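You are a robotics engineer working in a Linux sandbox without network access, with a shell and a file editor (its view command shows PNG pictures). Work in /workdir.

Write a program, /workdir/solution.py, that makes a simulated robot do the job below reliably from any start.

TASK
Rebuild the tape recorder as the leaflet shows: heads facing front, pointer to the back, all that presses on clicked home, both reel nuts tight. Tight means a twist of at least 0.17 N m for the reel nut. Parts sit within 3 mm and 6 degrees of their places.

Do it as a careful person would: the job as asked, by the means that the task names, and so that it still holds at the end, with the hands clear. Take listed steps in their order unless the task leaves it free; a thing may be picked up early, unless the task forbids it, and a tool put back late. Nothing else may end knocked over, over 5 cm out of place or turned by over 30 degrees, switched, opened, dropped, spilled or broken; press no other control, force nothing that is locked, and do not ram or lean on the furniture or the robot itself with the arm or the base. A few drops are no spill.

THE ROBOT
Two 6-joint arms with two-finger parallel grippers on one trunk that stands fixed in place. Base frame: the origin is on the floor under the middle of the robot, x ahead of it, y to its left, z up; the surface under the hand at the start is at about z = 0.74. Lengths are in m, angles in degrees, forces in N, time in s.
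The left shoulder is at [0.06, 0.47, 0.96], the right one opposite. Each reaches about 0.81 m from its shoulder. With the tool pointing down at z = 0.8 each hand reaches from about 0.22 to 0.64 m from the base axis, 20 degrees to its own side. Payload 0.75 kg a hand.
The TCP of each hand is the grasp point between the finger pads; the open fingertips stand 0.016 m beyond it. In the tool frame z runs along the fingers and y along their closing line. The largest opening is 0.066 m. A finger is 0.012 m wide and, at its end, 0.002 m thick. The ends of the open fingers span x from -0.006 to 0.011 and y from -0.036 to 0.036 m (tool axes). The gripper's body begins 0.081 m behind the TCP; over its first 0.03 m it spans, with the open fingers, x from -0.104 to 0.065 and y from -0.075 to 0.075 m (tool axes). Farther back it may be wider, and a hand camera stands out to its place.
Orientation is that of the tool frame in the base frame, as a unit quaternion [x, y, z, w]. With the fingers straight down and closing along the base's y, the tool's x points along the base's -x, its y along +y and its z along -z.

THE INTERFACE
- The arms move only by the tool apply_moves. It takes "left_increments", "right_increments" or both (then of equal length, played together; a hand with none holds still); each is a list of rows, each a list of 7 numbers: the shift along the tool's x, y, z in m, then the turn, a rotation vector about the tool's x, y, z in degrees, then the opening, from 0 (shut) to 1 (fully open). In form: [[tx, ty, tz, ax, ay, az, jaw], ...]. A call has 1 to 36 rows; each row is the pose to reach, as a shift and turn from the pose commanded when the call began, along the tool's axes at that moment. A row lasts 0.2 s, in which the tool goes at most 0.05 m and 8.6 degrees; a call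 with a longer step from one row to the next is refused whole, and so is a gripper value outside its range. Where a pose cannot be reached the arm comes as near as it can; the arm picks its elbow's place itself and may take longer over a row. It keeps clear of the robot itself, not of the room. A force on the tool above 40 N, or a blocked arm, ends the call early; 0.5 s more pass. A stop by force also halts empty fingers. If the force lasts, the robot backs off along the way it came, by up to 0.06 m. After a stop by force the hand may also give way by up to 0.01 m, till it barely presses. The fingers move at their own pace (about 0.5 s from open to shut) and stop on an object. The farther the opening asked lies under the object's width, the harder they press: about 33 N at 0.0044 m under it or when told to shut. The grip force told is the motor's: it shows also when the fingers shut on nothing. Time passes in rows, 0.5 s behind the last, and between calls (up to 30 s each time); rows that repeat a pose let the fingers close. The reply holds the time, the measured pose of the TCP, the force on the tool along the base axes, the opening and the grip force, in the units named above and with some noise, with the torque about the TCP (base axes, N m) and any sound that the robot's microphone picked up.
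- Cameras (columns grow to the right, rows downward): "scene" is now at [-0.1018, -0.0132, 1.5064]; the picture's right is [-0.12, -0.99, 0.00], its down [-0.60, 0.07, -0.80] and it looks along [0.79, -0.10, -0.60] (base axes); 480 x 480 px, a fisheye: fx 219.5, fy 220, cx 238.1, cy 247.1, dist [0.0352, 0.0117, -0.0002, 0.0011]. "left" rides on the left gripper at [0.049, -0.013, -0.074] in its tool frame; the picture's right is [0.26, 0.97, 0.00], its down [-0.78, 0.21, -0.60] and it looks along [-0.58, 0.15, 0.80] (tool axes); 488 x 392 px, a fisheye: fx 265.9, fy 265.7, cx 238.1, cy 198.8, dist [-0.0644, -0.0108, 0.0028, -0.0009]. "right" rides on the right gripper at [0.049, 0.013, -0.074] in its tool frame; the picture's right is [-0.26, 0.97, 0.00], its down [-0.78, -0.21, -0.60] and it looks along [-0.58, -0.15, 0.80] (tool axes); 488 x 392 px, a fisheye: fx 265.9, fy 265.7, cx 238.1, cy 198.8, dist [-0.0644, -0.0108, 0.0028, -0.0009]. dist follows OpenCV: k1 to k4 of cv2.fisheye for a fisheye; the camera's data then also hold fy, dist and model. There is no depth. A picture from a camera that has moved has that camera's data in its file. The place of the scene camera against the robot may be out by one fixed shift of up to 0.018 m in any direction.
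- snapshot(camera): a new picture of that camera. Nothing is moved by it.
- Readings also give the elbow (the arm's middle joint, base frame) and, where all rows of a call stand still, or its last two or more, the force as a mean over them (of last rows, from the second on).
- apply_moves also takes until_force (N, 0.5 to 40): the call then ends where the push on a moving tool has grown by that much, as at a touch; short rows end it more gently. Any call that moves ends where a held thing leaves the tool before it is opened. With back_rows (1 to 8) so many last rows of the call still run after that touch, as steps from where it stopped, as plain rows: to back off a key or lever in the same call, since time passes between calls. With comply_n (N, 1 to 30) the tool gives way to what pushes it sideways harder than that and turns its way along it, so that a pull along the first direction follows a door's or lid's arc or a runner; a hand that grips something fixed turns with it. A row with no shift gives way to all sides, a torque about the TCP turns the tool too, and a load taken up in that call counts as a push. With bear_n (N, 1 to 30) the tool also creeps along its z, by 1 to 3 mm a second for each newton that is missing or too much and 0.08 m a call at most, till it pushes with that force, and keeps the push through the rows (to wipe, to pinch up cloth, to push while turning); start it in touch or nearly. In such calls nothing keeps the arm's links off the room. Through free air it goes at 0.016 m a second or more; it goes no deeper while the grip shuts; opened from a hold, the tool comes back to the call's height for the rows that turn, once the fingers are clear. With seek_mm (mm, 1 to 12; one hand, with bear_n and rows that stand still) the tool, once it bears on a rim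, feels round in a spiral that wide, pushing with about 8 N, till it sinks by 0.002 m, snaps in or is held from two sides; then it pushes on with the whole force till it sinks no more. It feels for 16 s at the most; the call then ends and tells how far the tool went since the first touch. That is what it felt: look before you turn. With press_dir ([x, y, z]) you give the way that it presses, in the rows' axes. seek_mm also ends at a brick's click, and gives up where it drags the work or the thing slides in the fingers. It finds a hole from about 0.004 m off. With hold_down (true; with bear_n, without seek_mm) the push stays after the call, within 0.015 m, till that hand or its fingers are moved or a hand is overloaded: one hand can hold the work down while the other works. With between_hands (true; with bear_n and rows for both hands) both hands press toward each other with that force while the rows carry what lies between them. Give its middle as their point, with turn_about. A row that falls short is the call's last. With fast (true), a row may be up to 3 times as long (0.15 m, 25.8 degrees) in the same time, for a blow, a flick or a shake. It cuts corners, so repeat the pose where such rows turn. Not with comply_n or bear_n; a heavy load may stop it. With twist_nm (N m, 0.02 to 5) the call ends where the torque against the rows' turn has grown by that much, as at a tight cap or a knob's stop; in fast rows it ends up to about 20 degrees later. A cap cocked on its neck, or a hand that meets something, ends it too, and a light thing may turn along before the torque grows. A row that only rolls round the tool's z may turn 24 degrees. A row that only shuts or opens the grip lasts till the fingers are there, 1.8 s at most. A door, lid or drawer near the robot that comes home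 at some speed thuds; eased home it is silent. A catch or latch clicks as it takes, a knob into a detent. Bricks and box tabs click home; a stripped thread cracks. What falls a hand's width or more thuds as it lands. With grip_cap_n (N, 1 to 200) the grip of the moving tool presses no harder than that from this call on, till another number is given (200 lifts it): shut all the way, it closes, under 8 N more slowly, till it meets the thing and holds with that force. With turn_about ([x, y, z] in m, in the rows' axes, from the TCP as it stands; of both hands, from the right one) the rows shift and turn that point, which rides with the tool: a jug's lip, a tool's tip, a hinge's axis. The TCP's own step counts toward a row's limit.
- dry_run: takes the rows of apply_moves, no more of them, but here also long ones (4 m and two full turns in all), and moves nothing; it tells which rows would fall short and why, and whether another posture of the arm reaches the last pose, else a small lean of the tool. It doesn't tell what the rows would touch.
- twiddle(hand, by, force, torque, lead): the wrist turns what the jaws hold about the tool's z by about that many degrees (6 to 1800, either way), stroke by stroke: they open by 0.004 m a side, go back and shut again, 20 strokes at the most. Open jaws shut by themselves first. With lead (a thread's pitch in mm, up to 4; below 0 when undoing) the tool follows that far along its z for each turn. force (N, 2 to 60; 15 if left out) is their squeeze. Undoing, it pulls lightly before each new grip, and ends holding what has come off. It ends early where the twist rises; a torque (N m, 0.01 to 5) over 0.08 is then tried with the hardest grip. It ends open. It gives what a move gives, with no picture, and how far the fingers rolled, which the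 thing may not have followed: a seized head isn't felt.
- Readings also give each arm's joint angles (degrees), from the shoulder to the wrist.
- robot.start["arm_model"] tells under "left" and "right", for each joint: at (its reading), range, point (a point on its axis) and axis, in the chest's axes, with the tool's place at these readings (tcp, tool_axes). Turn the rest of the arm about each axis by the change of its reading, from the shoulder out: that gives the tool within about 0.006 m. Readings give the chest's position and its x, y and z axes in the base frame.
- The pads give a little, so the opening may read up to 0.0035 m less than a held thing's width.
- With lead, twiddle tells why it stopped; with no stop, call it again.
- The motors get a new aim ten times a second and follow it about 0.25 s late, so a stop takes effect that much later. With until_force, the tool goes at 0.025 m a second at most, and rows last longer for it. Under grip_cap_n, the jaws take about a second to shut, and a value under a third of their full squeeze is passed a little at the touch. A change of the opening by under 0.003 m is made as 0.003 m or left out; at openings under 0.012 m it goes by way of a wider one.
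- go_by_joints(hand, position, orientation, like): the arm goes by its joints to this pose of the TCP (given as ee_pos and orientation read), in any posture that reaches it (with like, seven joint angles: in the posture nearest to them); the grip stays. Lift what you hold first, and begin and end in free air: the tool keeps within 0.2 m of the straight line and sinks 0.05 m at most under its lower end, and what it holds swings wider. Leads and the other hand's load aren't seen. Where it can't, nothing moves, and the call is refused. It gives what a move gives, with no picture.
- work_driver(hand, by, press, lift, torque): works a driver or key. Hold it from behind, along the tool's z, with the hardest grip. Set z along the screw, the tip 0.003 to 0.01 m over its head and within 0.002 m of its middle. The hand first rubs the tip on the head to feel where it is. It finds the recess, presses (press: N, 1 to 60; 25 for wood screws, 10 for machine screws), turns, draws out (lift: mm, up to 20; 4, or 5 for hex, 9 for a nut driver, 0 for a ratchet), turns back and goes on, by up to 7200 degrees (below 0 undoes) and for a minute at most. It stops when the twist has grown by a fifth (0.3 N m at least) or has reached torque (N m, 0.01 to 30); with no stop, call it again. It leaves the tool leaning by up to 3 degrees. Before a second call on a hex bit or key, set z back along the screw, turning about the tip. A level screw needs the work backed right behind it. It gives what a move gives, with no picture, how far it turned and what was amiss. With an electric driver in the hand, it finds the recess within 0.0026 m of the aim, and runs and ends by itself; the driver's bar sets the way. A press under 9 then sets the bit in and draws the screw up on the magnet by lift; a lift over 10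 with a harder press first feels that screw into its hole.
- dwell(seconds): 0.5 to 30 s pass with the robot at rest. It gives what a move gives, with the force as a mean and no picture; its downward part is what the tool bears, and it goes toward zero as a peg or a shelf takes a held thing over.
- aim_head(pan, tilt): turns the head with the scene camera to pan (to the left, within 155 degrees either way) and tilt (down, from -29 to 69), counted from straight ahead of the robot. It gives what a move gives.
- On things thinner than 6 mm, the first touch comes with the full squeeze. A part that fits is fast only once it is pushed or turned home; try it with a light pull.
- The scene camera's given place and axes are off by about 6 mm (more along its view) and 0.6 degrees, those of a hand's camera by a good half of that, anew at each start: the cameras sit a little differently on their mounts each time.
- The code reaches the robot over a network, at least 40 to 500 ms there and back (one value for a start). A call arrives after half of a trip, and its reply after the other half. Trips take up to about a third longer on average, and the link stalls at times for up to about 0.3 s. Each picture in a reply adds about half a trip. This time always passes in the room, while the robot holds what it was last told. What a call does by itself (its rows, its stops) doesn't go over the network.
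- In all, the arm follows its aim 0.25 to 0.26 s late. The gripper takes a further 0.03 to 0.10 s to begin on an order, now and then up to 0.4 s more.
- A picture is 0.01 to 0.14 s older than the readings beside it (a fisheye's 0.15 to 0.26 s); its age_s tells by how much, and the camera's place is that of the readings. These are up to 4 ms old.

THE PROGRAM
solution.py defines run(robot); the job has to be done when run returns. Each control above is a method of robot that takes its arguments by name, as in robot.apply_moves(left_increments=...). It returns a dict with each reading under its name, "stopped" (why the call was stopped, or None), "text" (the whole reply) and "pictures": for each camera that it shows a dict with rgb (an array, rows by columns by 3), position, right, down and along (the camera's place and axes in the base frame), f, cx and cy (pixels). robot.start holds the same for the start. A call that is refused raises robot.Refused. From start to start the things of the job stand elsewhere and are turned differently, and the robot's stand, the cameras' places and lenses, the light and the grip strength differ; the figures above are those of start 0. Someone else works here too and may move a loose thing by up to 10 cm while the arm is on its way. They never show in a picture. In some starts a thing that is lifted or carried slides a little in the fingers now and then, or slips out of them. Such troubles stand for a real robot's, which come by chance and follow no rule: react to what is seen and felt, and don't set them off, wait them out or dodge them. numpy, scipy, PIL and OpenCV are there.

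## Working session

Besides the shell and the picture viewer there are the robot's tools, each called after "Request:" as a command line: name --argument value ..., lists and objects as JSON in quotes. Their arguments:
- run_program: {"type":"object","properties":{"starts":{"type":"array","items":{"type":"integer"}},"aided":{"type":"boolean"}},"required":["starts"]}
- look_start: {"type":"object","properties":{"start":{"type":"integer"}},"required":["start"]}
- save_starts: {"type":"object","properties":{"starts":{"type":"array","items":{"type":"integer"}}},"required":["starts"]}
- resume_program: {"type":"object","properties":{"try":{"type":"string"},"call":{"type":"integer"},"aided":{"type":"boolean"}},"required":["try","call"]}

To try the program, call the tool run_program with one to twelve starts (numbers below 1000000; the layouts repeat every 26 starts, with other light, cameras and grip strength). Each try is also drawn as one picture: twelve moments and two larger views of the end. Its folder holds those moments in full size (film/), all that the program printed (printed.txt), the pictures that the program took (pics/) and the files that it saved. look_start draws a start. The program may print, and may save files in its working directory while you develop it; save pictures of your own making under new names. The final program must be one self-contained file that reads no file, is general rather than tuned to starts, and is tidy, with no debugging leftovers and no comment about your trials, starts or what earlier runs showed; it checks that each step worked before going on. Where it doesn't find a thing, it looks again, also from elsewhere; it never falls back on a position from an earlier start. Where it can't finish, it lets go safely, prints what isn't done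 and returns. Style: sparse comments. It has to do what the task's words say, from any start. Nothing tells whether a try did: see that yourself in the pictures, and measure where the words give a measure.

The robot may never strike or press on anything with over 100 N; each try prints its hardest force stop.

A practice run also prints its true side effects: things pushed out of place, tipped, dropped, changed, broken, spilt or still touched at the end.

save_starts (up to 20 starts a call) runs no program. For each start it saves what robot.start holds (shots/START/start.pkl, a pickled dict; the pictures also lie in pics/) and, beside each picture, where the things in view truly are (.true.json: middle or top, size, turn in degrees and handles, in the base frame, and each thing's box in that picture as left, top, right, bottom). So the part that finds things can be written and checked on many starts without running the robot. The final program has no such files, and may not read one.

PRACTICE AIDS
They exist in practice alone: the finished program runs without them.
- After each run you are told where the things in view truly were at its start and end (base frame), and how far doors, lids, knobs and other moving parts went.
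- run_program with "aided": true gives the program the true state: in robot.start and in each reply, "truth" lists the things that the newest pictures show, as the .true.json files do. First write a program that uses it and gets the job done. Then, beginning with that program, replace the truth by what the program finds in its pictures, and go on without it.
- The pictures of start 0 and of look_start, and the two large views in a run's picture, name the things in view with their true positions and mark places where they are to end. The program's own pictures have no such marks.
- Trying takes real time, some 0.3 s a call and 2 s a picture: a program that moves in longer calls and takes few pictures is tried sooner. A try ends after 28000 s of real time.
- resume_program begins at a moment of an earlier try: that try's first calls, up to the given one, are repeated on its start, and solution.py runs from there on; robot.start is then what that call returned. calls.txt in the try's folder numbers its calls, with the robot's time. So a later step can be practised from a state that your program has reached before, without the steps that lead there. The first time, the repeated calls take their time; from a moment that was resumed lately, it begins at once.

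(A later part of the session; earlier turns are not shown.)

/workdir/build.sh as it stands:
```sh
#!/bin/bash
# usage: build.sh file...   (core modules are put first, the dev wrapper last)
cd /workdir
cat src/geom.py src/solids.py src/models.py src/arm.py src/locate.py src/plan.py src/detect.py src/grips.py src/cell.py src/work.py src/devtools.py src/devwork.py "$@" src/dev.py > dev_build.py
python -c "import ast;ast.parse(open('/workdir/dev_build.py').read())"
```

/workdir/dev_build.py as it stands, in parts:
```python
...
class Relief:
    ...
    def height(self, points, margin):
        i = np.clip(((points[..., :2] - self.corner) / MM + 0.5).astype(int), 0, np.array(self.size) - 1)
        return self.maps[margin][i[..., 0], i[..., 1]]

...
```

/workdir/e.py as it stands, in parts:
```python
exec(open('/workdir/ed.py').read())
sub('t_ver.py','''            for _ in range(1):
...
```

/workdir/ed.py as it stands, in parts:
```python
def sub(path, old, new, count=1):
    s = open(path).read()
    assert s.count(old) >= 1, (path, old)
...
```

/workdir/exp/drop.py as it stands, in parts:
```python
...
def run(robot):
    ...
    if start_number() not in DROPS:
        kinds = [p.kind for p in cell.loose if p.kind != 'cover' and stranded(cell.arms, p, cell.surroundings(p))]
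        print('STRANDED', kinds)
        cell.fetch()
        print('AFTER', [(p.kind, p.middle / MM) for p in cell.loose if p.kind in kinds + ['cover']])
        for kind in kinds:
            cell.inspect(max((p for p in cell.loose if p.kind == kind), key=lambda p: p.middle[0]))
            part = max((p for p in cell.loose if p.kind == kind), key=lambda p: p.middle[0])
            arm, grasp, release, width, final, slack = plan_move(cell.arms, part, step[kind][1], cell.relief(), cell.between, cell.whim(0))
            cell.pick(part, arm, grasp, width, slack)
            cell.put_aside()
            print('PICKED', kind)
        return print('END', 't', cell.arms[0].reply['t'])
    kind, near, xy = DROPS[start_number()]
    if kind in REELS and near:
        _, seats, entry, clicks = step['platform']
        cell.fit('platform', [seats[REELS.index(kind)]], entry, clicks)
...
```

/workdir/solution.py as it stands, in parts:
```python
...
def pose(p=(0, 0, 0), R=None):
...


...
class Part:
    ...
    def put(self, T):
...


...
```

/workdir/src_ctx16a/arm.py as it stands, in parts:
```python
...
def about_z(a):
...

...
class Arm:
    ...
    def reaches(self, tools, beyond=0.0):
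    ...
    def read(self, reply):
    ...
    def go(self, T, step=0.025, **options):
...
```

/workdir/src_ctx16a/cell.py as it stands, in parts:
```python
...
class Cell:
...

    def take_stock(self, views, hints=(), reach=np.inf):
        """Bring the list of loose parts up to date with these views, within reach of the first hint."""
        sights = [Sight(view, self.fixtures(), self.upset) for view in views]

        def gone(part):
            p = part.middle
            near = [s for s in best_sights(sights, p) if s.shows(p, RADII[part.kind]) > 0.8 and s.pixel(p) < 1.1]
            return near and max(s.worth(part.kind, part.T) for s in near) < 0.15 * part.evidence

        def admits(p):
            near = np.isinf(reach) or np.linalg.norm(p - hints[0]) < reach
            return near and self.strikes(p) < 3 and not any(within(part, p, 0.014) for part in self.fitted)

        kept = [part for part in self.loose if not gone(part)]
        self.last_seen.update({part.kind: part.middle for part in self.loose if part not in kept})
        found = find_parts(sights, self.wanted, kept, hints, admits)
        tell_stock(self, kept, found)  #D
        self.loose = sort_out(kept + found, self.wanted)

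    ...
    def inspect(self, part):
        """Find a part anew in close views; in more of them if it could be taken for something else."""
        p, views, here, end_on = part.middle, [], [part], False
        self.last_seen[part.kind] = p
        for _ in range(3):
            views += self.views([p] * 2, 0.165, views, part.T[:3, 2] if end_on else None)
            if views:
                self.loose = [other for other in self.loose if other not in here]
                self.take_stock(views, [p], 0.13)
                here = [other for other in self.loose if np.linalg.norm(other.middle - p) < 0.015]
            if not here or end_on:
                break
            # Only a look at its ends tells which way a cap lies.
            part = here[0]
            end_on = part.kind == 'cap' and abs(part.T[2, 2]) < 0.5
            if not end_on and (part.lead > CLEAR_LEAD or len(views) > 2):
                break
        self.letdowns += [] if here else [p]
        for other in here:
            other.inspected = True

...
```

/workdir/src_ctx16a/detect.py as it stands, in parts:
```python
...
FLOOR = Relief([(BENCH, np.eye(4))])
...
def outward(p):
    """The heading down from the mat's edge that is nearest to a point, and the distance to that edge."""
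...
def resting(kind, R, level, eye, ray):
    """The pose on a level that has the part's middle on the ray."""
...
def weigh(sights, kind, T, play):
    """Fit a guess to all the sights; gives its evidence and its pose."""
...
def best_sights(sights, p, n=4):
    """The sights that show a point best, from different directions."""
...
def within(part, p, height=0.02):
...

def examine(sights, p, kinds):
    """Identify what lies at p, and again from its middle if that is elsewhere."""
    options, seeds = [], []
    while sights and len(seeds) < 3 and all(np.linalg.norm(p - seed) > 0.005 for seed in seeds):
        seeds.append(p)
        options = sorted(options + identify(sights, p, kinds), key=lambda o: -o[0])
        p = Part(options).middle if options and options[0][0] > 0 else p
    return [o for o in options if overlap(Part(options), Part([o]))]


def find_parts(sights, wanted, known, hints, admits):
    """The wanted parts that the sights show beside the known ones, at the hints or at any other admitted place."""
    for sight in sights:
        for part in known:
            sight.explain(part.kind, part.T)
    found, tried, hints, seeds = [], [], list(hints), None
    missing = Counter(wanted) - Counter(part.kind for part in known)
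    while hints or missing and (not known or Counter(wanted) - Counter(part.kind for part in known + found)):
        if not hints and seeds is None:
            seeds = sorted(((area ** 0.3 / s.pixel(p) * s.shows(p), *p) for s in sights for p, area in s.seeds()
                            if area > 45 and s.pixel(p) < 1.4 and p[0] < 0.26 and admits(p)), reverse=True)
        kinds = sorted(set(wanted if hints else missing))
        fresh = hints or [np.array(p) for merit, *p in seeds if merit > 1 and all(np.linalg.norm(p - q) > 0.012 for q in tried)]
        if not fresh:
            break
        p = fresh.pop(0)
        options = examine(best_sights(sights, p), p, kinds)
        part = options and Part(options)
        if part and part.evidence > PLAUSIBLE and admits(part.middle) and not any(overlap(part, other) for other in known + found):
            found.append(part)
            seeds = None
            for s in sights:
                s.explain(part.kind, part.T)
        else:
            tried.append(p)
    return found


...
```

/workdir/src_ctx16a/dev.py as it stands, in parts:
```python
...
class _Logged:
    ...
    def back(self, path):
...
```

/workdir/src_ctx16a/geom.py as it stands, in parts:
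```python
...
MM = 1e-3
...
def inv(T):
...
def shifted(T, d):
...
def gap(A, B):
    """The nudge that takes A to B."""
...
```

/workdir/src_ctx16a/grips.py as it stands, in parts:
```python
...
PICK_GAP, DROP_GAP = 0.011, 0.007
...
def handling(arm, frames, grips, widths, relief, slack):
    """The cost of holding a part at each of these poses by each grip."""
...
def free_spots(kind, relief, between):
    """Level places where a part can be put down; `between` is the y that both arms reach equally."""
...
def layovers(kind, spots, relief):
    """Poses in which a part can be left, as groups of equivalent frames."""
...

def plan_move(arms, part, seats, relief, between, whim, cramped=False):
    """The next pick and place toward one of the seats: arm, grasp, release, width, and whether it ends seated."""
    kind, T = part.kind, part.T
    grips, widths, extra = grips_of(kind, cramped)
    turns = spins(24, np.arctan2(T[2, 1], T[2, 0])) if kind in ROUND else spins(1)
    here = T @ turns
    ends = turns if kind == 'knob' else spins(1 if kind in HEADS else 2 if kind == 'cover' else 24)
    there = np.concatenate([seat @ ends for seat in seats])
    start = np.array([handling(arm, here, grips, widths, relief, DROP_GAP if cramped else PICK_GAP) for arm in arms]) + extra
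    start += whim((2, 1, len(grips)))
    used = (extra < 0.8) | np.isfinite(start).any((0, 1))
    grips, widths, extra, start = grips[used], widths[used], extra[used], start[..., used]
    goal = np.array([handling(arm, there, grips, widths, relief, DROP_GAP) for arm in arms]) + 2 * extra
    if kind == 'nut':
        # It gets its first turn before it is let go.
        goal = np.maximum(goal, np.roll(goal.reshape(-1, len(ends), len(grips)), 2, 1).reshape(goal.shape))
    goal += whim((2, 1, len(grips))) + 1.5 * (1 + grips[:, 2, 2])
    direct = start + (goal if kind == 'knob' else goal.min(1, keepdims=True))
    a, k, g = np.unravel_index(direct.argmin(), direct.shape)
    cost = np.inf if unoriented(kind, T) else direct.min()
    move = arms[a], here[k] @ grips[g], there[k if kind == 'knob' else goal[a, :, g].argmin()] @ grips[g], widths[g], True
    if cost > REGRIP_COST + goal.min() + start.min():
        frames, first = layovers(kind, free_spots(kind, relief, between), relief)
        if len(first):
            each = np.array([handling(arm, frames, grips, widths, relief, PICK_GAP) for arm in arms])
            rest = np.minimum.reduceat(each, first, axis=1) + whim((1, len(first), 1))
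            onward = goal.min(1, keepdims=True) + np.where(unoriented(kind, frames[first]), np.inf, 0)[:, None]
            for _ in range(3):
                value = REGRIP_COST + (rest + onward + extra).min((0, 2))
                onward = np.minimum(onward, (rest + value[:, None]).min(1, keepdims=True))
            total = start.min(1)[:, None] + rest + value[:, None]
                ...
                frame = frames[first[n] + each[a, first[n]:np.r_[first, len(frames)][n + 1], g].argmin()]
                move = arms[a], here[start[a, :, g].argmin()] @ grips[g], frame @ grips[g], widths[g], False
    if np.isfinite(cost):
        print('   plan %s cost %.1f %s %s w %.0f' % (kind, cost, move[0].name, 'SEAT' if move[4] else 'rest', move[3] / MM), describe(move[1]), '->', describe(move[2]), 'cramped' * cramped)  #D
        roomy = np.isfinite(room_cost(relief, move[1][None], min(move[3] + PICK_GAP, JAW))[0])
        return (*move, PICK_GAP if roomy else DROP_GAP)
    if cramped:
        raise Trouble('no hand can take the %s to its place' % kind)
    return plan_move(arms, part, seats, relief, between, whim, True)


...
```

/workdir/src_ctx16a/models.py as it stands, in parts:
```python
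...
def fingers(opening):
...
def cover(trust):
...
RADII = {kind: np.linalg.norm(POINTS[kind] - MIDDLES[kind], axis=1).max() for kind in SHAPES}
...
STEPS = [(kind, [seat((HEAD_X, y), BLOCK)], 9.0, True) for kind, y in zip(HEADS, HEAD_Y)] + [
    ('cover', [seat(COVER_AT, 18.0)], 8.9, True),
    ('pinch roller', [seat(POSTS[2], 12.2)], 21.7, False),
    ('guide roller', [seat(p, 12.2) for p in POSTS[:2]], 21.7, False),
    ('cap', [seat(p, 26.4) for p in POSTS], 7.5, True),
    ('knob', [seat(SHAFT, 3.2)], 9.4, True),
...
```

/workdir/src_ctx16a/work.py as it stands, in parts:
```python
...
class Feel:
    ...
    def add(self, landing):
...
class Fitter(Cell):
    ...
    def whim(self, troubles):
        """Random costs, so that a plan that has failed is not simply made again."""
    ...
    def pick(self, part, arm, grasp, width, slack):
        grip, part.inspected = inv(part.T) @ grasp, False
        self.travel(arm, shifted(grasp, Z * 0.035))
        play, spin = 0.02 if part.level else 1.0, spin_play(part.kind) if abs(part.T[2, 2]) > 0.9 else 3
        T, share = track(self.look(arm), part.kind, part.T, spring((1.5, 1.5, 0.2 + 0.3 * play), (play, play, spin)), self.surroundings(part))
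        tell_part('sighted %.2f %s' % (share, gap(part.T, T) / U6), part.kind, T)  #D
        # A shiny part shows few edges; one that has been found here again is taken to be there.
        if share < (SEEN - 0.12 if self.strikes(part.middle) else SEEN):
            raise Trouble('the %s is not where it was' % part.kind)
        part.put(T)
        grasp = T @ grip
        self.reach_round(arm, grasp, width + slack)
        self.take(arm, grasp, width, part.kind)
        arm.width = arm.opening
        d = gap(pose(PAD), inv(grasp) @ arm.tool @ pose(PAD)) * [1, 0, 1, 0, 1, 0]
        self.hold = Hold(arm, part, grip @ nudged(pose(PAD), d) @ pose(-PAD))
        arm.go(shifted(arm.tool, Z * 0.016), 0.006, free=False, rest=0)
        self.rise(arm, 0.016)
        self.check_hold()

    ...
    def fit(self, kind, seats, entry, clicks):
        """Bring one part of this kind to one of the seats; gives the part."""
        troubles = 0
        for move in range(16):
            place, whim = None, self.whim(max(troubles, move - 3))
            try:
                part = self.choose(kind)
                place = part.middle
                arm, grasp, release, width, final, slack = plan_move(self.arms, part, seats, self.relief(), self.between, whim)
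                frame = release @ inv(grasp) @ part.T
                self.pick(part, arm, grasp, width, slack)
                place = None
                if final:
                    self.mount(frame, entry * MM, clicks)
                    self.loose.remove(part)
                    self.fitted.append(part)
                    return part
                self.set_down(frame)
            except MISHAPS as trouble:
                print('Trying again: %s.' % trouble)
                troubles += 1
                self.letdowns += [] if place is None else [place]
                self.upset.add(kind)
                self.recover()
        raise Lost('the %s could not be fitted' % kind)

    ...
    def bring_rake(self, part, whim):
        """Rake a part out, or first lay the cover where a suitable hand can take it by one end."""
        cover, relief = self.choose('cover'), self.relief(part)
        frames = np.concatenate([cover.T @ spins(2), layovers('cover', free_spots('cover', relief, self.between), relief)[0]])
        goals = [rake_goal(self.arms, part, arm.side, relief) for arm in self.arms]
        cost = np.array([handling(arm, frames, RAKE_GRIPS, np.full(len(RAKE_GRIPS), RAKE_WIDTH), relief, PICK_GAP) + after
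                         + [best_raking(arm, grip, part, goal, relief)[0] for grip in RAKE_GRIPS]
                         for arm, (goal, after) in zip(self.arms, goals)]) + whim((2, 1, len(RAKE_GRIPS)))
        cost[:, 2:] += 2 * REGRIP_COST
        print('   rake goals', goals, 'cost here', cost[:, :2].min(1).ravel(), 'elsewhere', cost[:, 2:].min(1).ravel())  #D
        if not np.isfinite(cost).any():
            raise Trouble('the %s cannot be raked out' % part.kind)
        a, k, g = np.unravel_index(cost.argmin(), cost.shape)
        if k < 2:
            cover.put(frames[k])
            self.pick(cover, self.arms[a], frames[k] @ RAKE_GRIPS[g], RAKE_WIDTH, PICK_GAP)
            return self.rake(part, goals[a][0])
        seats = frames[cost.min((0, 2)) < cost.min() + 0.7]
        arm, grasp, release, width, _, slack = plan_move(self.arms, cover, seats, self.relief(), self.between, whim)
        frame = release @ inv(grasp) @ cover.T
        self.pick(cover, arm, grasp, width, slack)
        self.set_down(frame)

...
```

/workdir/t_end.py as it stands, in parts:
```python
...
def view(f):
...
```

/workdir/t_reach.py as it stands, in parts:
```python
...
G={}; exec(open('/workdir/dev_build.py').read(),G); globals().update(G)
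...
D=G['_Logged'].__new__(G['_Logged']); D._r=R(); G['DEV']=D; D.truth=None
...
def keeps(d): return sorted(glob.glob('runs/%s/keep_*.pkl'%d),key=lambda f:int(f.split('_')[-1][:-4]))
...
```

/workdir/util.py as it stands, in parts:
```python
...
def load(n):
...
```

```bash
cd /workdir && cat > e20.py <<'EOF'
exec(open('/workdir/ed.py').read())
# A: the seat is judged without the part that is to go there
sub('src/grips.py', '''def plan_move(arms, part, seats, relief, between, whim, cramped=False):
    """The next pick and place toward one of the seats: arm, grasp, release, width, and whether it ends seated."""
    kind, T = part.kind, part.T
''', '''def plan_move(cell, part, seats, whim, cramped=False):
    """The next pick and place toward one of the seats: arm, grasp, release, width, whether it ends seated, finger gap."""
    arms, relief, cleared, kind, T = cell.arms, cell.relief(), cell.relief(part), part.kind, part.T
''')
sub('src/grips.py', "handling(arm, there, grips, widths, relief, DROP_GAP)", "handling(arm, there, grips, widths, cleared, DROP_GAP)")
sub('src/grips.py', "layovers(kind, free_spots(kind, relief, between), relief)", "layovers(kind, free_spots(kind, relief, cell.between), relief)")
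sub('src/grips.py', "return plan_move(arms, part, seats, relief, between, whim, True)", "return plan_move(cell, part, seats, whim, True)")
sub('src/work.py', "plan_move(self.arms, part, seats, self.relief(), self.between, whim)", "plan_move(self, part, seats, whim)")
sub('src/work.py', "plan_move(self.arms, cover, seats, self.relief(), self.between, whim)", "plan_move(self, cover, seats, whim)")
sub('exp/drop.py', "plan_move(cell.arms, part, step[kind][1], cell.relief(), cell.between, cell.whim(0))", "plan_move(cell, part, step[kind][1], cell.whim(0))")
# B: lift clear of the board's edge
sub('src/work.py', '''        arm.go(shifted(arm.tool, Z * 0.016), 0.006, free=False, rest=0)
''', '''        # A part that touches the mat's edge would jam against it if it were lifted straight up.
        heading, distance = outward(part.middle)
        clear = shifted(arm.tool, about_z(heading) @ [0.006, 0, 0.016])
        rubs = 0 < distance < RADII[part.kind] + 0.004 and arm.reaches(clear)
        arm.go(clear if rubs else shifted(arm.tool, Z * 0.016), 0.006, free=False, rest=0)
''')
# C: the cover's known pose competes with the guesses
sub('src/detect.py', '''def examine(sights, p, kinds):
    """Identify what lies at p, and again from its middle if that is elsewhere."""
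    options, seeds = [], []
''', '''def examine(sights, p, kinds, expected):
    """Identify what lies at p, and again from its middle if that is elsewhere."""
    options = [(*weigh(sights, part.kind, part.T, 0.5), part.kind) for part in expected if sights and within(part, p)]
    seeds = []
''')
sub('src/detect.py', "def find_parts(sights, wanted, known, hints, admits):", "def find_parts(sights, wanted, known, hints, admits, expected=()):")
sub('src/detect.py', "options = examine(best_sights(sights, p), p, kinds)", "options = examine(best_sights(sights, p), p, kinds, expected)")
sub('src/cell.py', "def take_stock(self, views, hints=(), reach=np.inf):", "def take_stock(self, views, hints=(), reach=np.inf, expected=()):")
sub('src/cell.py', "find_parts(sights, self.wanted, kept, hints, admits)", "find_parts(sights, self.wanted, kept, hints, admits, expected)")
sub('src/cell.py', '''                self.take_stock(views, [p], 0.13)
''', '''                # Glare may hide the cover's colour; its outline is then tried where it should be.
                self.take_stock(views, [p], 0.13, [part] * (part.kind == 'cover' and part.level))
''')
sub('src/cell.py', '''        self.letdowns += [] if here else [p]
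        for other''', '''        if not here:
            self.letdowns.append(p)
            self.blind_spots += [view.T[:3, 3] for view in views]
        for other''')
EOF
python e20.py && ./build.sh exp/drop.py && cat > t_33.py <<'EOF'
from t_reach import *
import pickle
L={}; exec(open('lib.py').read(),L)
def views_of(run,ns):
    out=[]
    for v in L['noted'](run):
        if v.n in ns:
            w=G['View'].__new__(G['View']); vars(w).update(vars(v)); w.riders=[(s,inv(v.info['mount'])@T) for s,T in fingers(v.info['opening'])]; out.append(w)
    return out
# glare
cell=D.back(keeps('022_start366')[-1]); cover=[p for p in cell.loose if p.kind=='cover'][0]; print(cover.middle/MM,cover.level)
for ns in ([70,73],[80,83],[90,93]):
    c=D.back(keeps('022_start366')[-1]); cover=[p for p in c.loose if p.kind=='cover'][0]; c.loose.remove(cover)
    c.take_stock(views_of((22,366),ns),[cover.middle],0.13,[cover])
# reels on platforms
for s,kind,ns in ((371,'silver reel',[136,139]),(376,'red reel',[94,97])):
    c=D.back(keeps('022_start%d'%s)[-1]); old=[p for p in c.loose if p.kind==kind][0]; c.loose.remove(old); c.upset.add(kind)
    c.take_stock(views_of((22,s),ns),[np.array({371:[61,-39,85],376:[37,32,83]}[s])*MM],0.13)
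    part=[p for p in c.loose if p.kind==kind][0]
    try: plan_move(c,part,[x for x in STEPS if x[0]==kind][0][1],c.whim(1))
    except Trouble as t: print(t)
EOF
timeout 500 python -u t_33.py
```

```text
[ 10.57 -21.42  77.15] True
      found 23061 lead 23278 cover at [ 10.63 -20.    77.15] yaw -1 tilt 0
      found 17634 lead 23812 cover at [ 10.6  -20.01  77.15] yaw -1 tilt 0
      found 17233 lead 24151 cover at [ 10.61 -19.96  77.15] yaw -1 tilt 0
      found 15027 lead 17914 silver reel at [ 60.88 -39.15  85.38] yaw 97 tilt 14
   plan silver reel cost 4.9 right SEAT w 44 [ 59 -40  87] hd 37 lean +35 -> [ 51 -70  88] hd 59 lean +45 cramped
      found 32458 lead 32458 red reel at [36.91 31.68 83.37] yaw 14 tilt 12
   plan red reel cost 4.8 right SEAT w 56 [36 29 84] hd 74 lean +47 -> [50 66 88] hd 44 lean +35 cramped
```

```bash
cd /workdir && cat > e21.py <<'EOF'
exec(open('/workdir/ed.py').read())
sub('src/detect.py', '''    options = [(*weigh(sights, part.kind, part.T, 0.5), part.kind) for part in expected if sights and within(part, p)]
    seeds = []
''', '''    options, seeds = [], []
    for part in expected:
        if sights and within(part, p):
            T = resting(part.kind, part.T[:3, :3], FLOOR.height(part.middle, 0) / MM, part.middle, Z)
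            options.append((*weigh(sights, part.kind, T, 0.5), part.kind))
''')
EOF
python e21.py && ./build.sh exp/drop.py && timeout 300 python -u t_33.py | head -4 && cp dev_build.py solution.py
```

```text
[ 10.57 -21.42  77.15] True
      found 23026 lead 23243 cover at [ 10.63 -20.    76.12] yaw -1 tilt 0
      found 17608 lead 23787 cover at [ 10.6  -20.01  76.12] yaw -1 tilt 0
      found 17200 lead 24118 cover at [ 10.61 -19.96  76.12] yaw -1 tilt 0
Traceback (most recent call last):
  File "/workdir/t_33.py", line 18, in <module>
    c.take_stock(views_of((22,s),ns),[np.array({371:[61,-39,85],376:[37,32,83]}[s])*MM],0.13)
    ~~~~~~~~~~~~^^^^^^^^^^^^^^^^^^^^^^^^^^^^^^^^^^^^^^^^^^^^^^^^^^^^^^^^^^^^^^^^^^^^^^^^^^^^^
  File "<string>", line 1749, in take_stock
  File "<string>", line 2401, in tell_stock
  File "<string>", line 2390, in tell_part
BrokenPipeError: [Errno 32] Broken pipe
```

Request:
run_program --starts '[366,375,371,376,377]' --aided true

```text
start 366: the program ran to its end; ended at 143 s after 48 calls; force stops 0; side effects: none; picture: runs/023_start366/film.png
truly, at the start (base frame, m): guide roller middle [0.373, -0.125, 0.758], turned 89.0 degrees; guide roller middle [0.375, -0.308, 0.758], turned -63.0 degrees; rubber pinch roller middle [0.319, -0.187, 0.754], turned 98.0 degrees; reel platform middle [0.653, 0.237, 0.757], turned -86.0 degrees; reel platform middle [0.706, -0.148, 0.746], turned 137.0 degrees; red tape reel middle [0.593, 0.343, 0.765], turned -110.0 degrees; empty silver reel middle [0.593, -0.293, 0.765], turned -70.0 degrees; black erase head middle [0.472, 0.315, 0.766], turned -90.0 degrees; red record head middle [0.472, 0.277, 0.766], turned -90.0 degrees; blue play head middle [0.472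, 0.353, 0.766], turned -90.0 degrees; head cover middle [0.374, 0.147, 0.758], turned 87.0 degrees; roller cap middle [0.318, 0.022, 0.747], turned 81.0 degrees; roller cap middle [0.303, -0.122, 0.745], turned 77.0 degrees; roller cap middle [0.492, -0.332, 0.756], turned 25.0 degrees; speed knob middle [0.31, 0.268, 0.751], turned -99.0 degrees; reel nut middle [0.4, -0.184, 0.758], turned 97.0 degrees
truly, at the end (base frame, m): guide roller middle [0.373, -0.125, 0.758], turned 89.0 degrees; guide roller middle [0.375, -0.308, 0.758], turned -63.0 degrees; rubber pinch roller middle [0.319, -0.187, 0.754], turned 98.0 degrees; reel platform middle [0.653, 0.237, 0.757], turned -86.0 degrees; reel platform middle [0.706, -0.148, 0.746], turned 137.0 degrees; red tape reel middle [0.593, 0.343, 0.765], turned -110.0 degrees; empty silver reel middle [0.593, -0.293, 0.765], turned -70.0 degrees; black erase head middle [0.472, 0.315, 0.766], turned -90.0 degrees; red record head middle [0.472, 0.277, 0.766], turned -90.0 degrees; blue play head middle [0.472, 0.353, 0.766], turned -90.0 degrees; head cover middle [0.374, 0.147, 0.758], turned 87.0 degrees; roller cap middle [0.318, 0.022, 0.747], turned 81.0 degrees; roller cap middle [0.303, -0.122, 0.745], turned 77.0 degrees; speed knob middle [0.31, 0.268, 0.751], turned -99.0 degrees; reel nut middle [0.4, -0.184, 0.758], turned 97.0 degrees; reel nut middle [0.398, -0.252, 0.758], turned -94.0 degrees
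g_rake(part, self.whim(troubles))
    ~~~~~~~~~~~~~~~^^^^^^^^^^^^^^^^^^^^^^^^^^^
  File "solution.py", line 2238, in bring_rake
    cover, relief = self.choose('cover'), self.relief(part)
                    ~~~~~~~~~~~^^^^^^^^^
  File "solution.py", line 1811, in choose
    self.inspect(part)
    ~~~~~~~~~~~~^^^^^^
  File "solution.py", line 1768, in inspect
    self.take_stock(views, [p], 0.13, [part] * (part.kind == 'cover' and part.level))
                                      ~~~~~~~^~~~~~~~~~~~~~~~~~~~~~~~~~~~~~~~~~~~~~~
TypeError: can't multiply sequence by non-int of type 'numpy.bool'

real 719 cpu 231 calls 48 rss 412

start 375: the program ran to its end; ended at 147 s after 49 calls; force stops 0; side effects: none; picture: runs/023_start375/film.png
truly, at the start (base frame, m): guide roller middle [0.474, -0.187, 0.758], turned 129.0 degrees; guide roller middle [0.341, -0.174, 0.758], turned 94.0 degrees; rubber pinch roller middle [0.695, -0.14, 0.747], turned -43.0 degrees; reel platform middle [0.346, 0.224, 0.757], turned -14.0 degrees; reel platform middle [0.346, 0.03, 0.757], turned -148.0 degrees; red tape reel middle [0.593, 0.393, 0.765], turned -110.0 degrees; empty silver reel middle [0.593, -0.243, 0.765], turned -70.0 degrees; black erase head middle [0.446, 0.364, 0.759], turned -131.0 degrees; red record head middle [0.454, 0.305, 0.759], turned -133.0 degrees; blue play head middle [0.452, 0.431, 0.759], turned 30.0 degrees; head cover middle [0.406, 0.43, 0.758], turned -93.0 degrees; roller cap middle [0.44, -0.311, 0.756], turned 145.0 degrees; roller cap middle [0.407, -0.168, 0.756], turned -45.0 degrees; speed knob middle [0.493, 0.449, 0.76], turned 100.0 degrees; reel nut middle [0.363, -0.134, 0.758], turned 58.0 degrees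; reel nut middle [0.382, -0.207, 0.758], turned -90.0 degrees
truly, at the end (base frame, m): guide roller middle [0.474, -0.187, 0.758], turned 129.0 degrees; guide roller middle [0.341, -0.174, 0.758], turned 94.0 degrees; rubber pinch roller middle [0.695, -0.14, 0.747], turned -43.0 degrees; reel platform middle [0.346, 0.224, 0.757], turned -14.0 degrees; reel platform middle [0.346, 0.03, 0.757], turned -148.0 degrees; red tape reel middle [0.593, 0.393, 0.765], turned -110.0 degrees; empty silver reel middle [0.593, -0.243, 0.765], turned -70.0 degrees; black erase head middle [0.446, 0.364, 0.759], turned -131.0 degrees; red record head middle [0.454, 0.305, 0.759], turned -133.0 degrees; blue play head middle [0.452, 0.431, 0.759], turned 30.0 degrees; head cover middle [0.406, 0.43, 0.758], turned -93.0 degrees; roller cap middle [0.677, -0.357, 0.745], turned -93.0 degrees; roller cap middle [0.407, -0.168, 0.756], turned -45.0 degrees; speed knob middle [0.493, 0.449, 0.76], turned 100.0 degrees; reel nut middle [0.363, -0.134, 0.758], turned 58.0 degrees; reel nut middle [0.382, -0.207, 0.758], turned -90.0 degrees
g_rake(part, self.whim(troubles))
    ~~~~~~~~~~~~~~~^^^^^^^^^^^^^^^^^^^^^^^^^^^
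  File "solution.py", line 2238, in bring_rake
    cover, relief = self.choose('cover'), self.relief(part)
                    ~~~~~~~~~~~^^^^^^^^^
  File "solution.py", line 1811, in choose
    self.inspect(part)
    ~~~~~~~~~~~~^^^^^^
  File "solution.py", line 1768, in inspect
    self.take_stock(views, [p], 0.13, [part] * (part.kind == 'cover' and part.level))
                                      ~~~~~~~^~~~~~~~~~~~~~~~~~~~~~~~~~~~~~~~~~~~~~~
TypeError: can't multiply sequence by non-int of type 'numpy.bool'

real 722 cpu 226 calls 49 rss 415

start 371: the program ran to its end; ended at 374 s after 142 calls; force stops 0; side effects: none; picture: runs/023_start371/film.png
truly, at the start (base frame, m): guide roller middle [0.475, -0.338, 0.758], turned 109.0 degrees; guide roller middle [0.368, -0.338, 0.758], turned -34.0 degrees; rubber pinch roller middle [0.574, -0.152, 0.758], turned -19.0 degrees; reel platform middle [0.65, 0.234, 0.757], turned 170.0 degrees; reel platform middle [0.458, -0.208, 0.757], turned -160.0 degrees; red tape reel middle [0.593, 0.343, 0.765], turned -110.0 degrees; empty silver reel middle [0.593, -0.293, 0.765], turned -70.0 degrees; black erase head middle [0.472, 0.315, 0.766], turned -90.0 degrees; red record head middle [0.472, 0.277, 0.766], turned -90.0 degrees; blue play head middle [0.472, 0.353, 0.766], turned -90.0 degrees; head cover middle [0.335, 0.198, 0.758], turned -82.0 degrees; roller cap middle [0.349, -0.073, 0.756], turned 24.0 degrees; roller cap middle [0.524, -0.18, 0.756], turned 156.0 degrees; speed knob middle [0.311, 0.024, 0.751], turned -81.0 degrees; reel nut middle [0.37, -0.186, 0.758], turned 54.0 degrees; reel nut middle [0.38, -0.231, 0.758], turned 32.0 degrees
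truly, at the end (base frame, m): guide roller middle [0.475, -0.338, 0.758], turned 109.0 degrees; guide roller middle [0.368, -0.338, 0.758], turned -34.0 degrees; reel platform middle [0.65, 0.234, 0.757], turned 170.0 degrees; reel platform middle [0.579, -0.043, 0.827], turned 109.0 degrees; red tape reel middle [0.593, 0.343, 0.765], turned -110.0 degrees; empty silver reel middle [0.58, -0.043, 0.838], turned -90.0 degrees; black erase head middle [0.472, 0.315, 0.766], turned -90.0 degrees; blue play head middle [0.472, 0.353, 0.766], turned -90.0 degrees; head cover middle [0.335, 0.198, 0.758], turned -82.0 degrees; roller cap middle [0.349, -0.073, 0.756], turned 24.0 degrees; roller cap middle [0.524, -0.18, 0.756], turned 156.0 degrees; roller cap middle [0.658, -0.179, 0.756], turned -71.0 degrees; speed knob middle [0.311, 0.024, 0.751], turned -81.0 degrees; reel nut middle [0.37, -0.186, 0.758], turned 54.0 degrees; reel nut middle [0.38, -0.231, 0.758], turned 32.0 degrees; tape recorder deck middle [0.527, 0.025, 0.803], turned -90.0 degrees
real 1162 cpu 280 calls 142 rss 505

start 376: the program ran to its end; ended at 364 s after 133 calls; force stops 0; side effects: none; picture: runs/023_start376/film.png
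truly, at the start (base frame, m): guide roller middle [0.344, -0.081, 0.758], turned 79.0 degrees; guide roller middle [0.447, -0.315, 0.758], turned -55.0 degrees; rubber pinch roller middle [0.318, -0.277, 0.753], turned -116.0 degrees; reel platform middle [0.47, 0.341, 0.752], turned -57.0 degrees; reel platform middle [0.333, -0.417, 0.757], turned 0.0 degrees; red tape reel middle [0.592, 0.243, 0.765], turned -110.0 degrees; empty silver reel middle [0.593, -0.393, 0.765], turned -70.0 degrees; black erase head middle [0.472, 0.215, 0.766], turned -90.0 degrees; red record head middle [0.472, 0.177, 0.766], turned -90.0 degrees; blue play head middle [0.456, 0.276, 0.759], turned -78.0 degrees; head cover middle [0.362, 0.162, 0.758], turned -23.0 degrees; roller cap middle [0.428, -0.402, 0.756], turned -78.0 degrees; roller cap middle [0.658, -0.301, 0.756], turned -5.0 degrees; roller cap middle [0.305, -0.222, 0.745], turned 9.0 degrees; speed knob middle [0.692, 0.249, 0.749], turned -78.0 degrees; reel nut middle [0.382, -0.295, 0.758], turned -90.0 degrees
truly, at the end (base frame, m): guide roller middle [0.344, -0.081, 0.758], turned 79.0 degrees; rubber pinch roller middle [0.318, -0.277, 0.753], turned -116.0 degrees; reel platform middle [0.47, 0.341, 0.752], turned -56.0 degrees; reel platform middle [0.579, -0.006, 0.827], turned -149.0 degrees; red tape reel middle [0.579, -0.007, 0.838], turned -104.0 degrees; empty silver reel middle [0.593, -0.393, 0.765], turned -70.0 degrees; black erase head middle [0.472, 0.215, 0.766], turned -90.0 degrees; red record head middle [0.472, 0.177, 0.766], turned -90.0 degrees; blue play head middle [0.456, 0.276, 0.759], turned -78.0 degrees; head cover middle [0.362, 0.162, 0.758], turned -23.0 degrees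; roller cap middle [0.428, -0.402, 0.756], turned -78.0 degrees; roller cap middle [0.658, -0.301, 0.756], turned -5.0 degrees; speed knob middle [0.692, 0.249, 0.749], turned -78.0 degrees; reel nut middle [0.382, -0.295, 0.758], turned -90.0 degrees; tape recorder deck middle [0.527, -0.075, 0.803], turned -90.0 degrees; teal job board middle [0.497, -0.075, 0.753], turned -90.0 degrees
real 1190 cpu 320 calls 133 rss 515

start 377: the program ran to its end; ended at 158 s after 49 calls; force stops 0; side effects: none; picture: runs/023_start377/film.png
truly, at the start (base frame, m): guide roller middle [0.465, -0.14, 0.758], turned 33.0 degrees; guide roller middle [0.309, 0.005, 0.75], turned -89.0 degrees; rubber pinch roller middle [0.694, -0.129, 0.747], turned 170.0 degrees; reel platform middle [0.355, 0.133, 0.757], turned 81.0 degrees; reel platform middle [0.584, -0.125, 0.757], turned -144.0 degrees; red tape reel middle [0.593, 0.393, 0.765], turned -110.0 degrees; empty silver reel middle [0.593, -0.243, 0.765], turned -70.0 degrees; black erase head middle [0.472, 0.365, 0.766], turned -90.0 degrees; red record head middle [0.445, 0.326, 0.759], turned -68.0 degrees; blue play head middle [0.472, 0.403, 0.766], turned -90.0 degrees; head cover middle [0.368, 0.421, 0.758], turned -27.0 degrees; roller cap middle [0.389, 0.186, 0.756], turned -97.0 degrees; roller cap middle [0.318, -0.049, 0.745], turned 27.0 degrees; roller cap middle [0.454, -0.277, 0.756], turned -52.0 degrees; speed knob middle [0.356, 0.258, 0.76], turned 32.0 degrees; reel nut middle [0.382, -0.145, 0.758], turned -90.0 degrees
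truly, at the end (base frame, m): guide roller middle [0.465, -0.14, 0.758], turned 33.0 degrees; guide roller middle [0.309, 0.005, 0.75], turned -89.0 degrees; reel platform middle [0.355, 0.133, 0.757], turned 81.0 degrees; reel platform middle [0.584, -0.125, 0.757], turned -144.0 degrees; red tape reel middle [0.593, 0.393, 0.765], turned -110.0 degrees; empty silver reel middle [0.593, -0.243, 0.765], turned -70.0 degrees; black erase head middle [0.472, 0.365, 0.766], turned -90.0 degrees; red record head middle [0.445, 0.326, 0.759], turned -68.0 degrees; blue play head middle [0.472, 0.403, 0.766], turned -90.0 degrees; head cover middle [0.368, 0.421, 0.758], turned -27.0 degrees; roller cap middle [0.389, 0.186, 0.756], turned -97.0 degrees; roller cap middle [0.318, -0.049, 0.745], turned 27.0 degrees; speed knob middle [0.356, 0.258, 0.76], turned 32.0 degrees; reel nut middle [0.382, -0.145, 0.758], turned -90.0 degrees; reel nut middle [0.396, -0.222, 0.758], turned 179.0 degrees; teal job board middle [0.497, 0.075, 0.753], turned -90.0 degrees
g_rake(part, self.whim(troubles))
    ~~~~~~~~~~~~~~~^^^^^^^^^^^^^^^^^^^^^^^^^^^
  File "solution.py", line 2238, in bring_rake
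    cover, relief = self.choose('cover'), self.relief(part)
                    ~~~~~~~~~~~^^^^^^^^^
  File "solution.py", line 1811, in choose
    self.inspect(part)
    ~~~~~~~~~~~~^^^^^^
  File "solution.py", line 1768, in inspect
    self.take_stock(views, [p], 0.13, [part] * (part.kind == 'cover' and part.level))
                                      ~~~~~~~^~~~~~~~~~~~~~~~~~~~~~~~~~~~~~~~~~~~~~~
TypeError: can't multiply sequence by non-int of type 'numpy.bool'

real 722 cpu 214 calls 49 rss 415
```

```bash
cd /workdir && cp final_v1.py solution.py && cat > e22.py <<'EOF'
exec(open('/workdir/ed.py').read())
sub('src/cell.py', "[part] * (part.kind == 'cover' and part.level))", "[part] if part.kind == 'cover' and part.level else [])")
EOF
python e22.py && ./build.sh exp/drop.py && cat > t_34.py <<'EOF'
exec(open('t_33.py').read().split('# glare')[0])
c=D.back(keeps('022_start366')[-1]); cover=[p for p in c.loose if p.kind=='cover'][0]
vs=views_of((22,366),[80,83]); c.views=lambda *a: list(vs)
c.inspect(cover); print([(p.kind,p.inspected,p.middle/MM) for p in c.loose if p.kind=='cover'])
# a part that is not there
cap=[p for p in c.loose if p.kind=='cap'][0]; cap.put(pose([0.08,0,0.068])); c.inspect(cap); print(c.letdowns,c.blind_spots)
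# the lift beside the edge
arm=c.arms[1]; part=[p for p in c.loose if p.kind=='platform'][0]
for p in ([153,-310,-4.7],[100,0,6],[180,-173,-5],[0,400,-5]):
    h,d=outward(np.array(p)*MM); print(p,h,d/MM,about_z(h)@[0.006,0,0.016]*1000, bool(0<d<0.014+0.004 and arm.reaches(arm.tool)))
EOF
timeout 300 python -u t_34.py; cat src/main.py 2>/dev/null || ls src; grep -n '\] \* (' src/*.py | cut -c1-160
```

```text
      found 17608 lead 23787 cover at [ 10.6  -20.01  76.12] yaw -1 tilt 0
[('cover', True, array([ 10.6 , -20.01,  76.12]))]
      found 604 lead 286 cap at [-15.64 -18.57  75.39] yaw 178 tilt 90
[array([ 0.08, -0.  ,  0.07])] [array([ 0.15, -0.21,  0.15]), array([ 0.15, -0.2 ,  0.16]), array([0.04, 0.04, 0.23]), array([ 0.03, -0.08,  0.23])]
[153, -310, -4.7] 0 15.0 [ 6.  0. 16.] True
[100, 0, 6] 0 -38.0 [ 6.  0. 16.] False
[180, -173, -5] 0 42.0 [ 6.  0. 16.] False
[0, 400, -5] 1.5707963267948966 11.5 [ 0.  6. 16.] True


def run(robot):
    fitter = Fitter(robot)
    try:
        fitter.survey()
        fitter.fetch()
        for step in STEPS:
            fitter.do_step(*step)
    except (Lost, *MISHAPS) as reason:
        print('Giving up: %s.' % reason)
    fitter.clear_off()
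    print('Not done: %s.' % ', '.join(fitter.wanted) if fitter.wanted else 'The recorder is rebuilt.')
src/detect.py:183:        faces = spins[::2] + [about_y(np.pi)] * (kind == 'platform')
src/grips.py:101:        ways += [ways[0] @ about_y(np.pi)] * (kind not in SYMMETRIC)
src/solids.py:32:        self.paints, self.trust = np.array([paint] * (n + 1) + [paint if top is None else top]), trust
src/solids.py:100:        return p[..., :2] * (d / r)[..., None] * self.f + self.c
```

```bash
cd /workdir && cp dev_build.py solution.py
```

```text
(no output)
```

Request:
run_program --starts '[366,375,377]' --aided true

```text
start 366: the program ran to its end; ended at 407 s after 151 calls; force stops 0; side effects: none; picture: runs/024_start366/film.png
truly, at the start (base frame, m): guide roller middle [0.373, -0.125, 0.758], turned 89.0 degrees; guide roller middle [0.375, -0.308, 0.758], turned -63.0 degrees; rubber pinch roller middle [0.319, -0.187, 0.754], turned 98.0 degrees; reel platform middle [0.653, 0.237, 0.757], turned -86.0 degrees; reel platform middle [0.706, -0.148, 0.746], turned 137.0 degrees; red tape reel middle [0.593, 0.343, 0.765], turned -110.0 degrees; empty silver reel middle [0.593, -0.293, 0.765], turned -70.0 degrees; black erase head middle [0.472, 0.315, 0.766], turned -90.0 degrees; red record head middle [0.472, 0.277, 0.766], turned -90.0 degrees; blue play head middle [0.472, 0.353, 0.766], turned -90.0 degrees; head cover middle [0.374, 0.147, 0.758], turned 87.0 degrees; roller cap middle [0.318, 0.022, 0.747], turned 81.0 degrees; roller cap middle [0.303, -0.122, 0.745], turned 77.0 degrees; roller cap middle [0.492, -0.332, 0.756], turned 25.0 degrees; speed knob middle [0.31, 0.268, 0.751], turned -99.0 degrees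; reel nut middle [0.4, -0.184, 0.758], turned 97.0 degrees
truly, at the end (base frame, m): guide roller middle [0.373, -0.125, 0.758], turned 89.0 degrees; guide roller middle [0.375, -0.308, 0.758], turned -63.0 degrees; rubber pinch roller middle [0.319, -0.187, 0.754], turned 98.0 degrees; reel platform middle [0.653, 0.237, 0.757], turned -86.0 degrees; reel platform middle [0.44, -0.304, 0.757], turned -55.0 degrees; red tape reel middle [0.593, 0.343, 0.765], turned -110.0 degrees; empty silver reel middle [0.593, -0.293, 0.765], turned -70.0 degrees; red record head middle [0.472, 0.277, 0.766], turned -90.0 degrees; head cover middle [0.458, -0.196, 0.758], turned -75.0 degrees; roller cap middle [0.303, -0.122, 0.745], turned 77.0 degrees; roller cap middle [0.492, -0.332, 0.756], turned 25.0 degrees; speed knob middle [0.31, 0.268, 0.751], turned -99.0 degrees; reel nut middle [0.4, -0.184, 0.758], turned 97.0 degrees; reel nut middle [0.398, -0.252, 0.758], turned -94.0 degrees; tape recorder deck middle [0.527, 0.025, 0.803], turned -90.0 degrees; teal job board middle [0.497, 0.025, 0.753], turned -90.0 degrees
real 907 cpu 293 calls 151 rss 415

start 375: the program ran to its end; ended at 360 s after 136 calls; force stops 0; side effects: none; picture: runs/024_start375/film.png
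truly, at the start (base frame, m): guide roller middle [0.474, -0.187, 0.758], turned 129.0 degrees; guide roller middle [0.341, -0.174, 0.758], turned 94.0 degrees; rubber pinch roller middle [0.695, -0.14, 0.747], turned -43.0 degrees; reel platform middle [0.346, 0.224, 0.757], turned -14.0 degrees; reel platform middle [0.346, 0.03, 0.757], turned -148.0 degrees; red tape reel middle [0.593, 0.393, 0.765], turned -110.0 degrees; empty silver reel middle [0.593, -0.243, 0.765], turned -70.0 degrees; black erase head middle [0.446, 0.364, 0.759], turned -131.0 degrees; red record head middle [0.454, 0.305, 0.759], turned -133.0 degrees; blue play head middle [0.452, 0.431, 0.759], turned 30.0 degrees; head cover middle [0.406, 0.43, 0.758], turned -93.0 degrees; roller cap middle [0.44, -0.311, 0.756], turned 145.0 degrees; roller cap middle [0.407, -0.168, 0.756], turned -45.0 degrees; speed knob middle [0.493, 0.449, 0.76], turned 100.0 degrees; reel nut middle [0.363, -0.134, 0.758], turned 58.0 degrees; reel nut middle [0.382, -0.207, 0.758], turned -90.0 degrees
truly, at the end (base frame, m): guide roller middle [0.474, -0.187, 0.758], turned 129.0 degrees; guide roller middle [0.341, -0.174, 0.758], turned 94.0 degrees; rubber pinch roller middle [0.407, -0.246, 0.758], turned -155.0 degrees; reel platform middle [0.346, 0.224, 0.757], turned -14.0 degrees; reel platform middle [0.346, 0.03, 0.757], turned -148.0 degrees; red tape reel middle [0.593, 0.393, 0.765], turned -110.0 degrees; empty silver reel middle [0.593, -0.243, 0.765], turned -70.0 degrees; blue play head middle [0.452, 0.431, 0.759], turned 30.0 degrees; head cover middle [0.418, -0.114, 0.758], turned -45.0 degrees; roller cap middle [0.44, -0.311, 0.756], turned 145.0 degrees; roller cap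 middle [0.677, -0.357, 0.745], turned -93.0 degrees; roller cap middle [0.407, -0.168, 0.756], turned -45.0 degrees; reel nut middle [0.363, -0.134, 0.758], turned 58.0 degrees; reel nut middle [0.382, -0.207, 0.758], turned -90.0 degrees; teal job board middle [0.497, 0.075, 0.753], turned -90.0 degrees; tape recorder deck middle [0.527, 0.075, 0.803], turned -90.0 degrees
real 861 cpu 302 calls 136 rss 411

start 377: the program ran to its end; ended at 380 s after 140 calls; force stops 0; side effects: none; picture: runs/024_start377/film.png
truly, at the start (base frame, m): guide roller middle [0.465, -0.14, 0.758], turned 33.0 degrees; guide roller middle [0.309, 0.005, 0.75], turned -89.0 degrees; rubber pinch roller middle [0.694, -0.129, 0.747], turned 170.0 degrees; reel platform middle [0.355, 0.133, 0.757], turned 81.0 degrees; reel platform middle [0.584, -0.125, 0.757], turned -144.0 degrees; red tape reel middle [0.593, 0.393, 0.765], turned -110.0 degrees; empty silver reel middle [0.593, -0.243, 0.765], turned -70.0 degrees; black erase head middle [0.472, 0.365, 0.766], turned -90.0 degrees; red record head middle [0.445, 0.326, 0.759], turned -68.0 degrees; blue play head middle [0.472, 0.403, 0.766], turned -90.0 degrees; head cover middle [0.368, 0.421, 0.758], turned -27.0 degrees; roller cap middle [0.389, 0.186, 0.756], turned -97.0 degrees; roller cap middle [0.318, -0.049, 0.745], turned 27.0 degrees; roller cap middle [0.454, -0.277, 0.756], turned -52.0 degrees; speed knob middle [0.356, 0.258, 0.76], turned 32.0 degrees; reel nut middle [0.382, -0.145, 0.758], turned -90.0 degrees
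truly, at the end (base frame, m): guide roller middle [0.465, -0.14, 0.758], turned 33.0 degrees; guide roller middle [0.309, 0.005, 0.75], turned -89.0 degrees; rubber pinch roller middle [0.406, -0.261, 0.758], turned 59.0 degrees; reel platform middle [0.355, 0.133, 0.757], turned 81.0 degrees; reel platform middle [0.584, -0.125, 0.757], turned -144.0 degrees; red tape reel middle [0.593, 0.393, 0.765], turned -110.0 degrees; empty silver reel middle [0.593, -0.243, 0.765], turned -70.0 degrees; black erase head middle [0.472, 0.365, 0.766], turned -90.0 degrees; red record head middle [0.445, 0.326, 0.759], turned -67.0 degrees; head cover middle [0.515, -0.155, 0.758], turned 75.0 degrees; roller cap middle [0.318, -0.049, 0.745], turned 27.0 degrees; roller cap middle [0.454, -0.277, 0.756], turned -53.0 degrees; reel nut middle [0.382, -0.145, 0.758], turned -90.0 degrees; reel nut middle [0.396, -0.222, 0.758], turned 179.0 degrees; teal job board middle [0.497, 0.075, 0.753], turned -90.0 degrees; tape recorder deck middle [0.527, 0.075, 0.803], turned -90.0 degrees
real 840 cpu 250 calls 140 rss 411
```

```bash
cd /workdir && cp final_v1.py solution.py && for s in 366 375 377; do echo "== $s"; grep -E 'Trying|AFTER|PICKED|END|rake cost|CUT' runs/024_start$s/out.txt | cut -c1-170; done; cat > t_35.py <<'EOF'
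from lib import *
for s in (366,375,377):
  last=None;seq=0;line=''
  for n,name,kw,res in load((24,s)):
    if name=='apply_moves' and isinstance(res,dict):
        h='left' if 'left_increments' in kw else 'right'; rows=np.array(kw[h+'_increments'])
        if seq: line+=' | F %s got %s'%(np.round(res[h+'_wrist_force']),((np.array(res[h+'_ee_pos'])-last[h+'_ee_pos'])*1000).round()); seq-=1
        if len(rows)==1 and rows[0,6]==0: line='%d n%d open %.0f'%(s,n,res[h+'_opening']*1000); seq=2
    if isinstance(res,dict) and 't' in res: last=res
  print(line)
EOF
python t_35.py; cat final.sh
```

```text
== 366
   rake cost 2.0 goal -261 ('[ 176 -142  108] hd 63 lean +62', '[ 138 -242  108] hd 63 lean +62')
AFTER [('platform', array([125.9, 212.9,   6.2])), ('cover', array([ -68.9, -219.5,    8.6])), ('platform', array([ 165.2, -272.6,   -5.4]))]
PICKED platform
END t 198.3
== 375
   rake cost 1.8 goal -303 ('[ 158 -195  109] hd 68 lean +62', '[ 139 -305  109] hd 68 lean +62')
AFTER [('cover', array([-108.6, -189.1,    9.2])), ('pinch roller', array([ 153.3, -305.7,   -4.7]))]
PICKED pinch roller
END t 182.1
== 377
   rake cost 1.7 goal -293 ('[ 163 -175  111] hd 64 lean +57', '[ 142 -275  111] hd 64 lean +57')
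AFTER [('cover', array([  -9.1, -228.1,    7.8])), ('pinch roller', array([ 153.2, -291.3,   -4.7]))]
PICKED pinch roller
END t 212.0
366 n140 open 53 | F [ 5.  2. -4.] got [ 6.  0. 17.] | F [ 1.  2. -4.] got [-4. -1.  8.]
375 n123 open 24 | F [-16.  -6.   3.] got [ 6.  2. 15.] | F [ 5.  3. -3.] got [ 2.  0. 18.]
377 n128 open 24 | F [-3. -1. -4.] got [ 3. -2.  9.] | F [13.  8. -5.] got [ 0. -0. 17.]
#!/bin/bash
cd /workdir
cat src/head.py src/geom.py src/solids.py src/models.py src/arm.py src/locate.py src/plan.py src/detect.py src/grips.py src/cell.py src/work.py src/main.py | grep -v '#D$' | python -c "
import sys,re
sys.stdout.write(re.sub(r'\n{4,}','\n\n\n',sys.stdin.read()))" > solution.py
python - <<'PY'
import ast,re,collections
s=open('/workdir/solution.py').read(); t=ast.parse(s)
loads=collections.Counter(n.id for n in ast.walk(t) if isinstance(n,ast.Name) and isinstance(n.ctx,ast.Load))
attrs=collections.Counter(n.attr for n in ast.walk(t) if isinstance(n,ast.Attribute) and isinstance(n.ctx,ast.Load))
for n in ast.walk(t):
    if isinstance(n,(ast.FunctionDef,ast.ClassDef)) and not loads[n.name] and not attrs[n.name] and n.name not in('run','__init__'): print('unused def',n.name)
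    if isinstance(n,ast.Attribute) and isinstance(n.ctx,ast.Store) and not attrs[n.attr]: print('unused attr',n.attr)
    if isinstance(n,ast.FunctionDef):
        l={m.id for m in ast.walk(n) if isinstance(m,ast.Name) and isinstance(m.ctx,ast.Load)}
        for v in {m.id for m in ast.walk(n) if isinstance(m,ast.Name) and isinstance(m.ctx,ast.Store)}|{a.arg for a in n.args.args}:
            if v not in l and v not in('_','self'): print('unused local',n.name,v)
for n in t.body:
    if isinstance(n,ast.Assign):
        for m in ast.walk(n):
            if isinstance(m,ast.Name) and isinstance(m.ctx,ast.Store) and not loads[m.id]: print('unused global',m.id)
import builtins,symtable
g={}; exec(s,g)
def walk(tb):
    for sy in tb.get_symbols():
        if sy.is_global() and sy.is_referenced() and sy.get_name() not in g and not hasattr(builtins,sy.get_name()): print('UNDEFINED',tb.get_name(),sy.get_name())
    for c in tb.get_children(): walk(c)
walk(symtable.symtable(s,'s','exec'))
print(len(s.splitlines()),'lines; longest',max(map(len,s.splitlines())), sum(len(l)>130 for l in s.splitlines()))
PY
```

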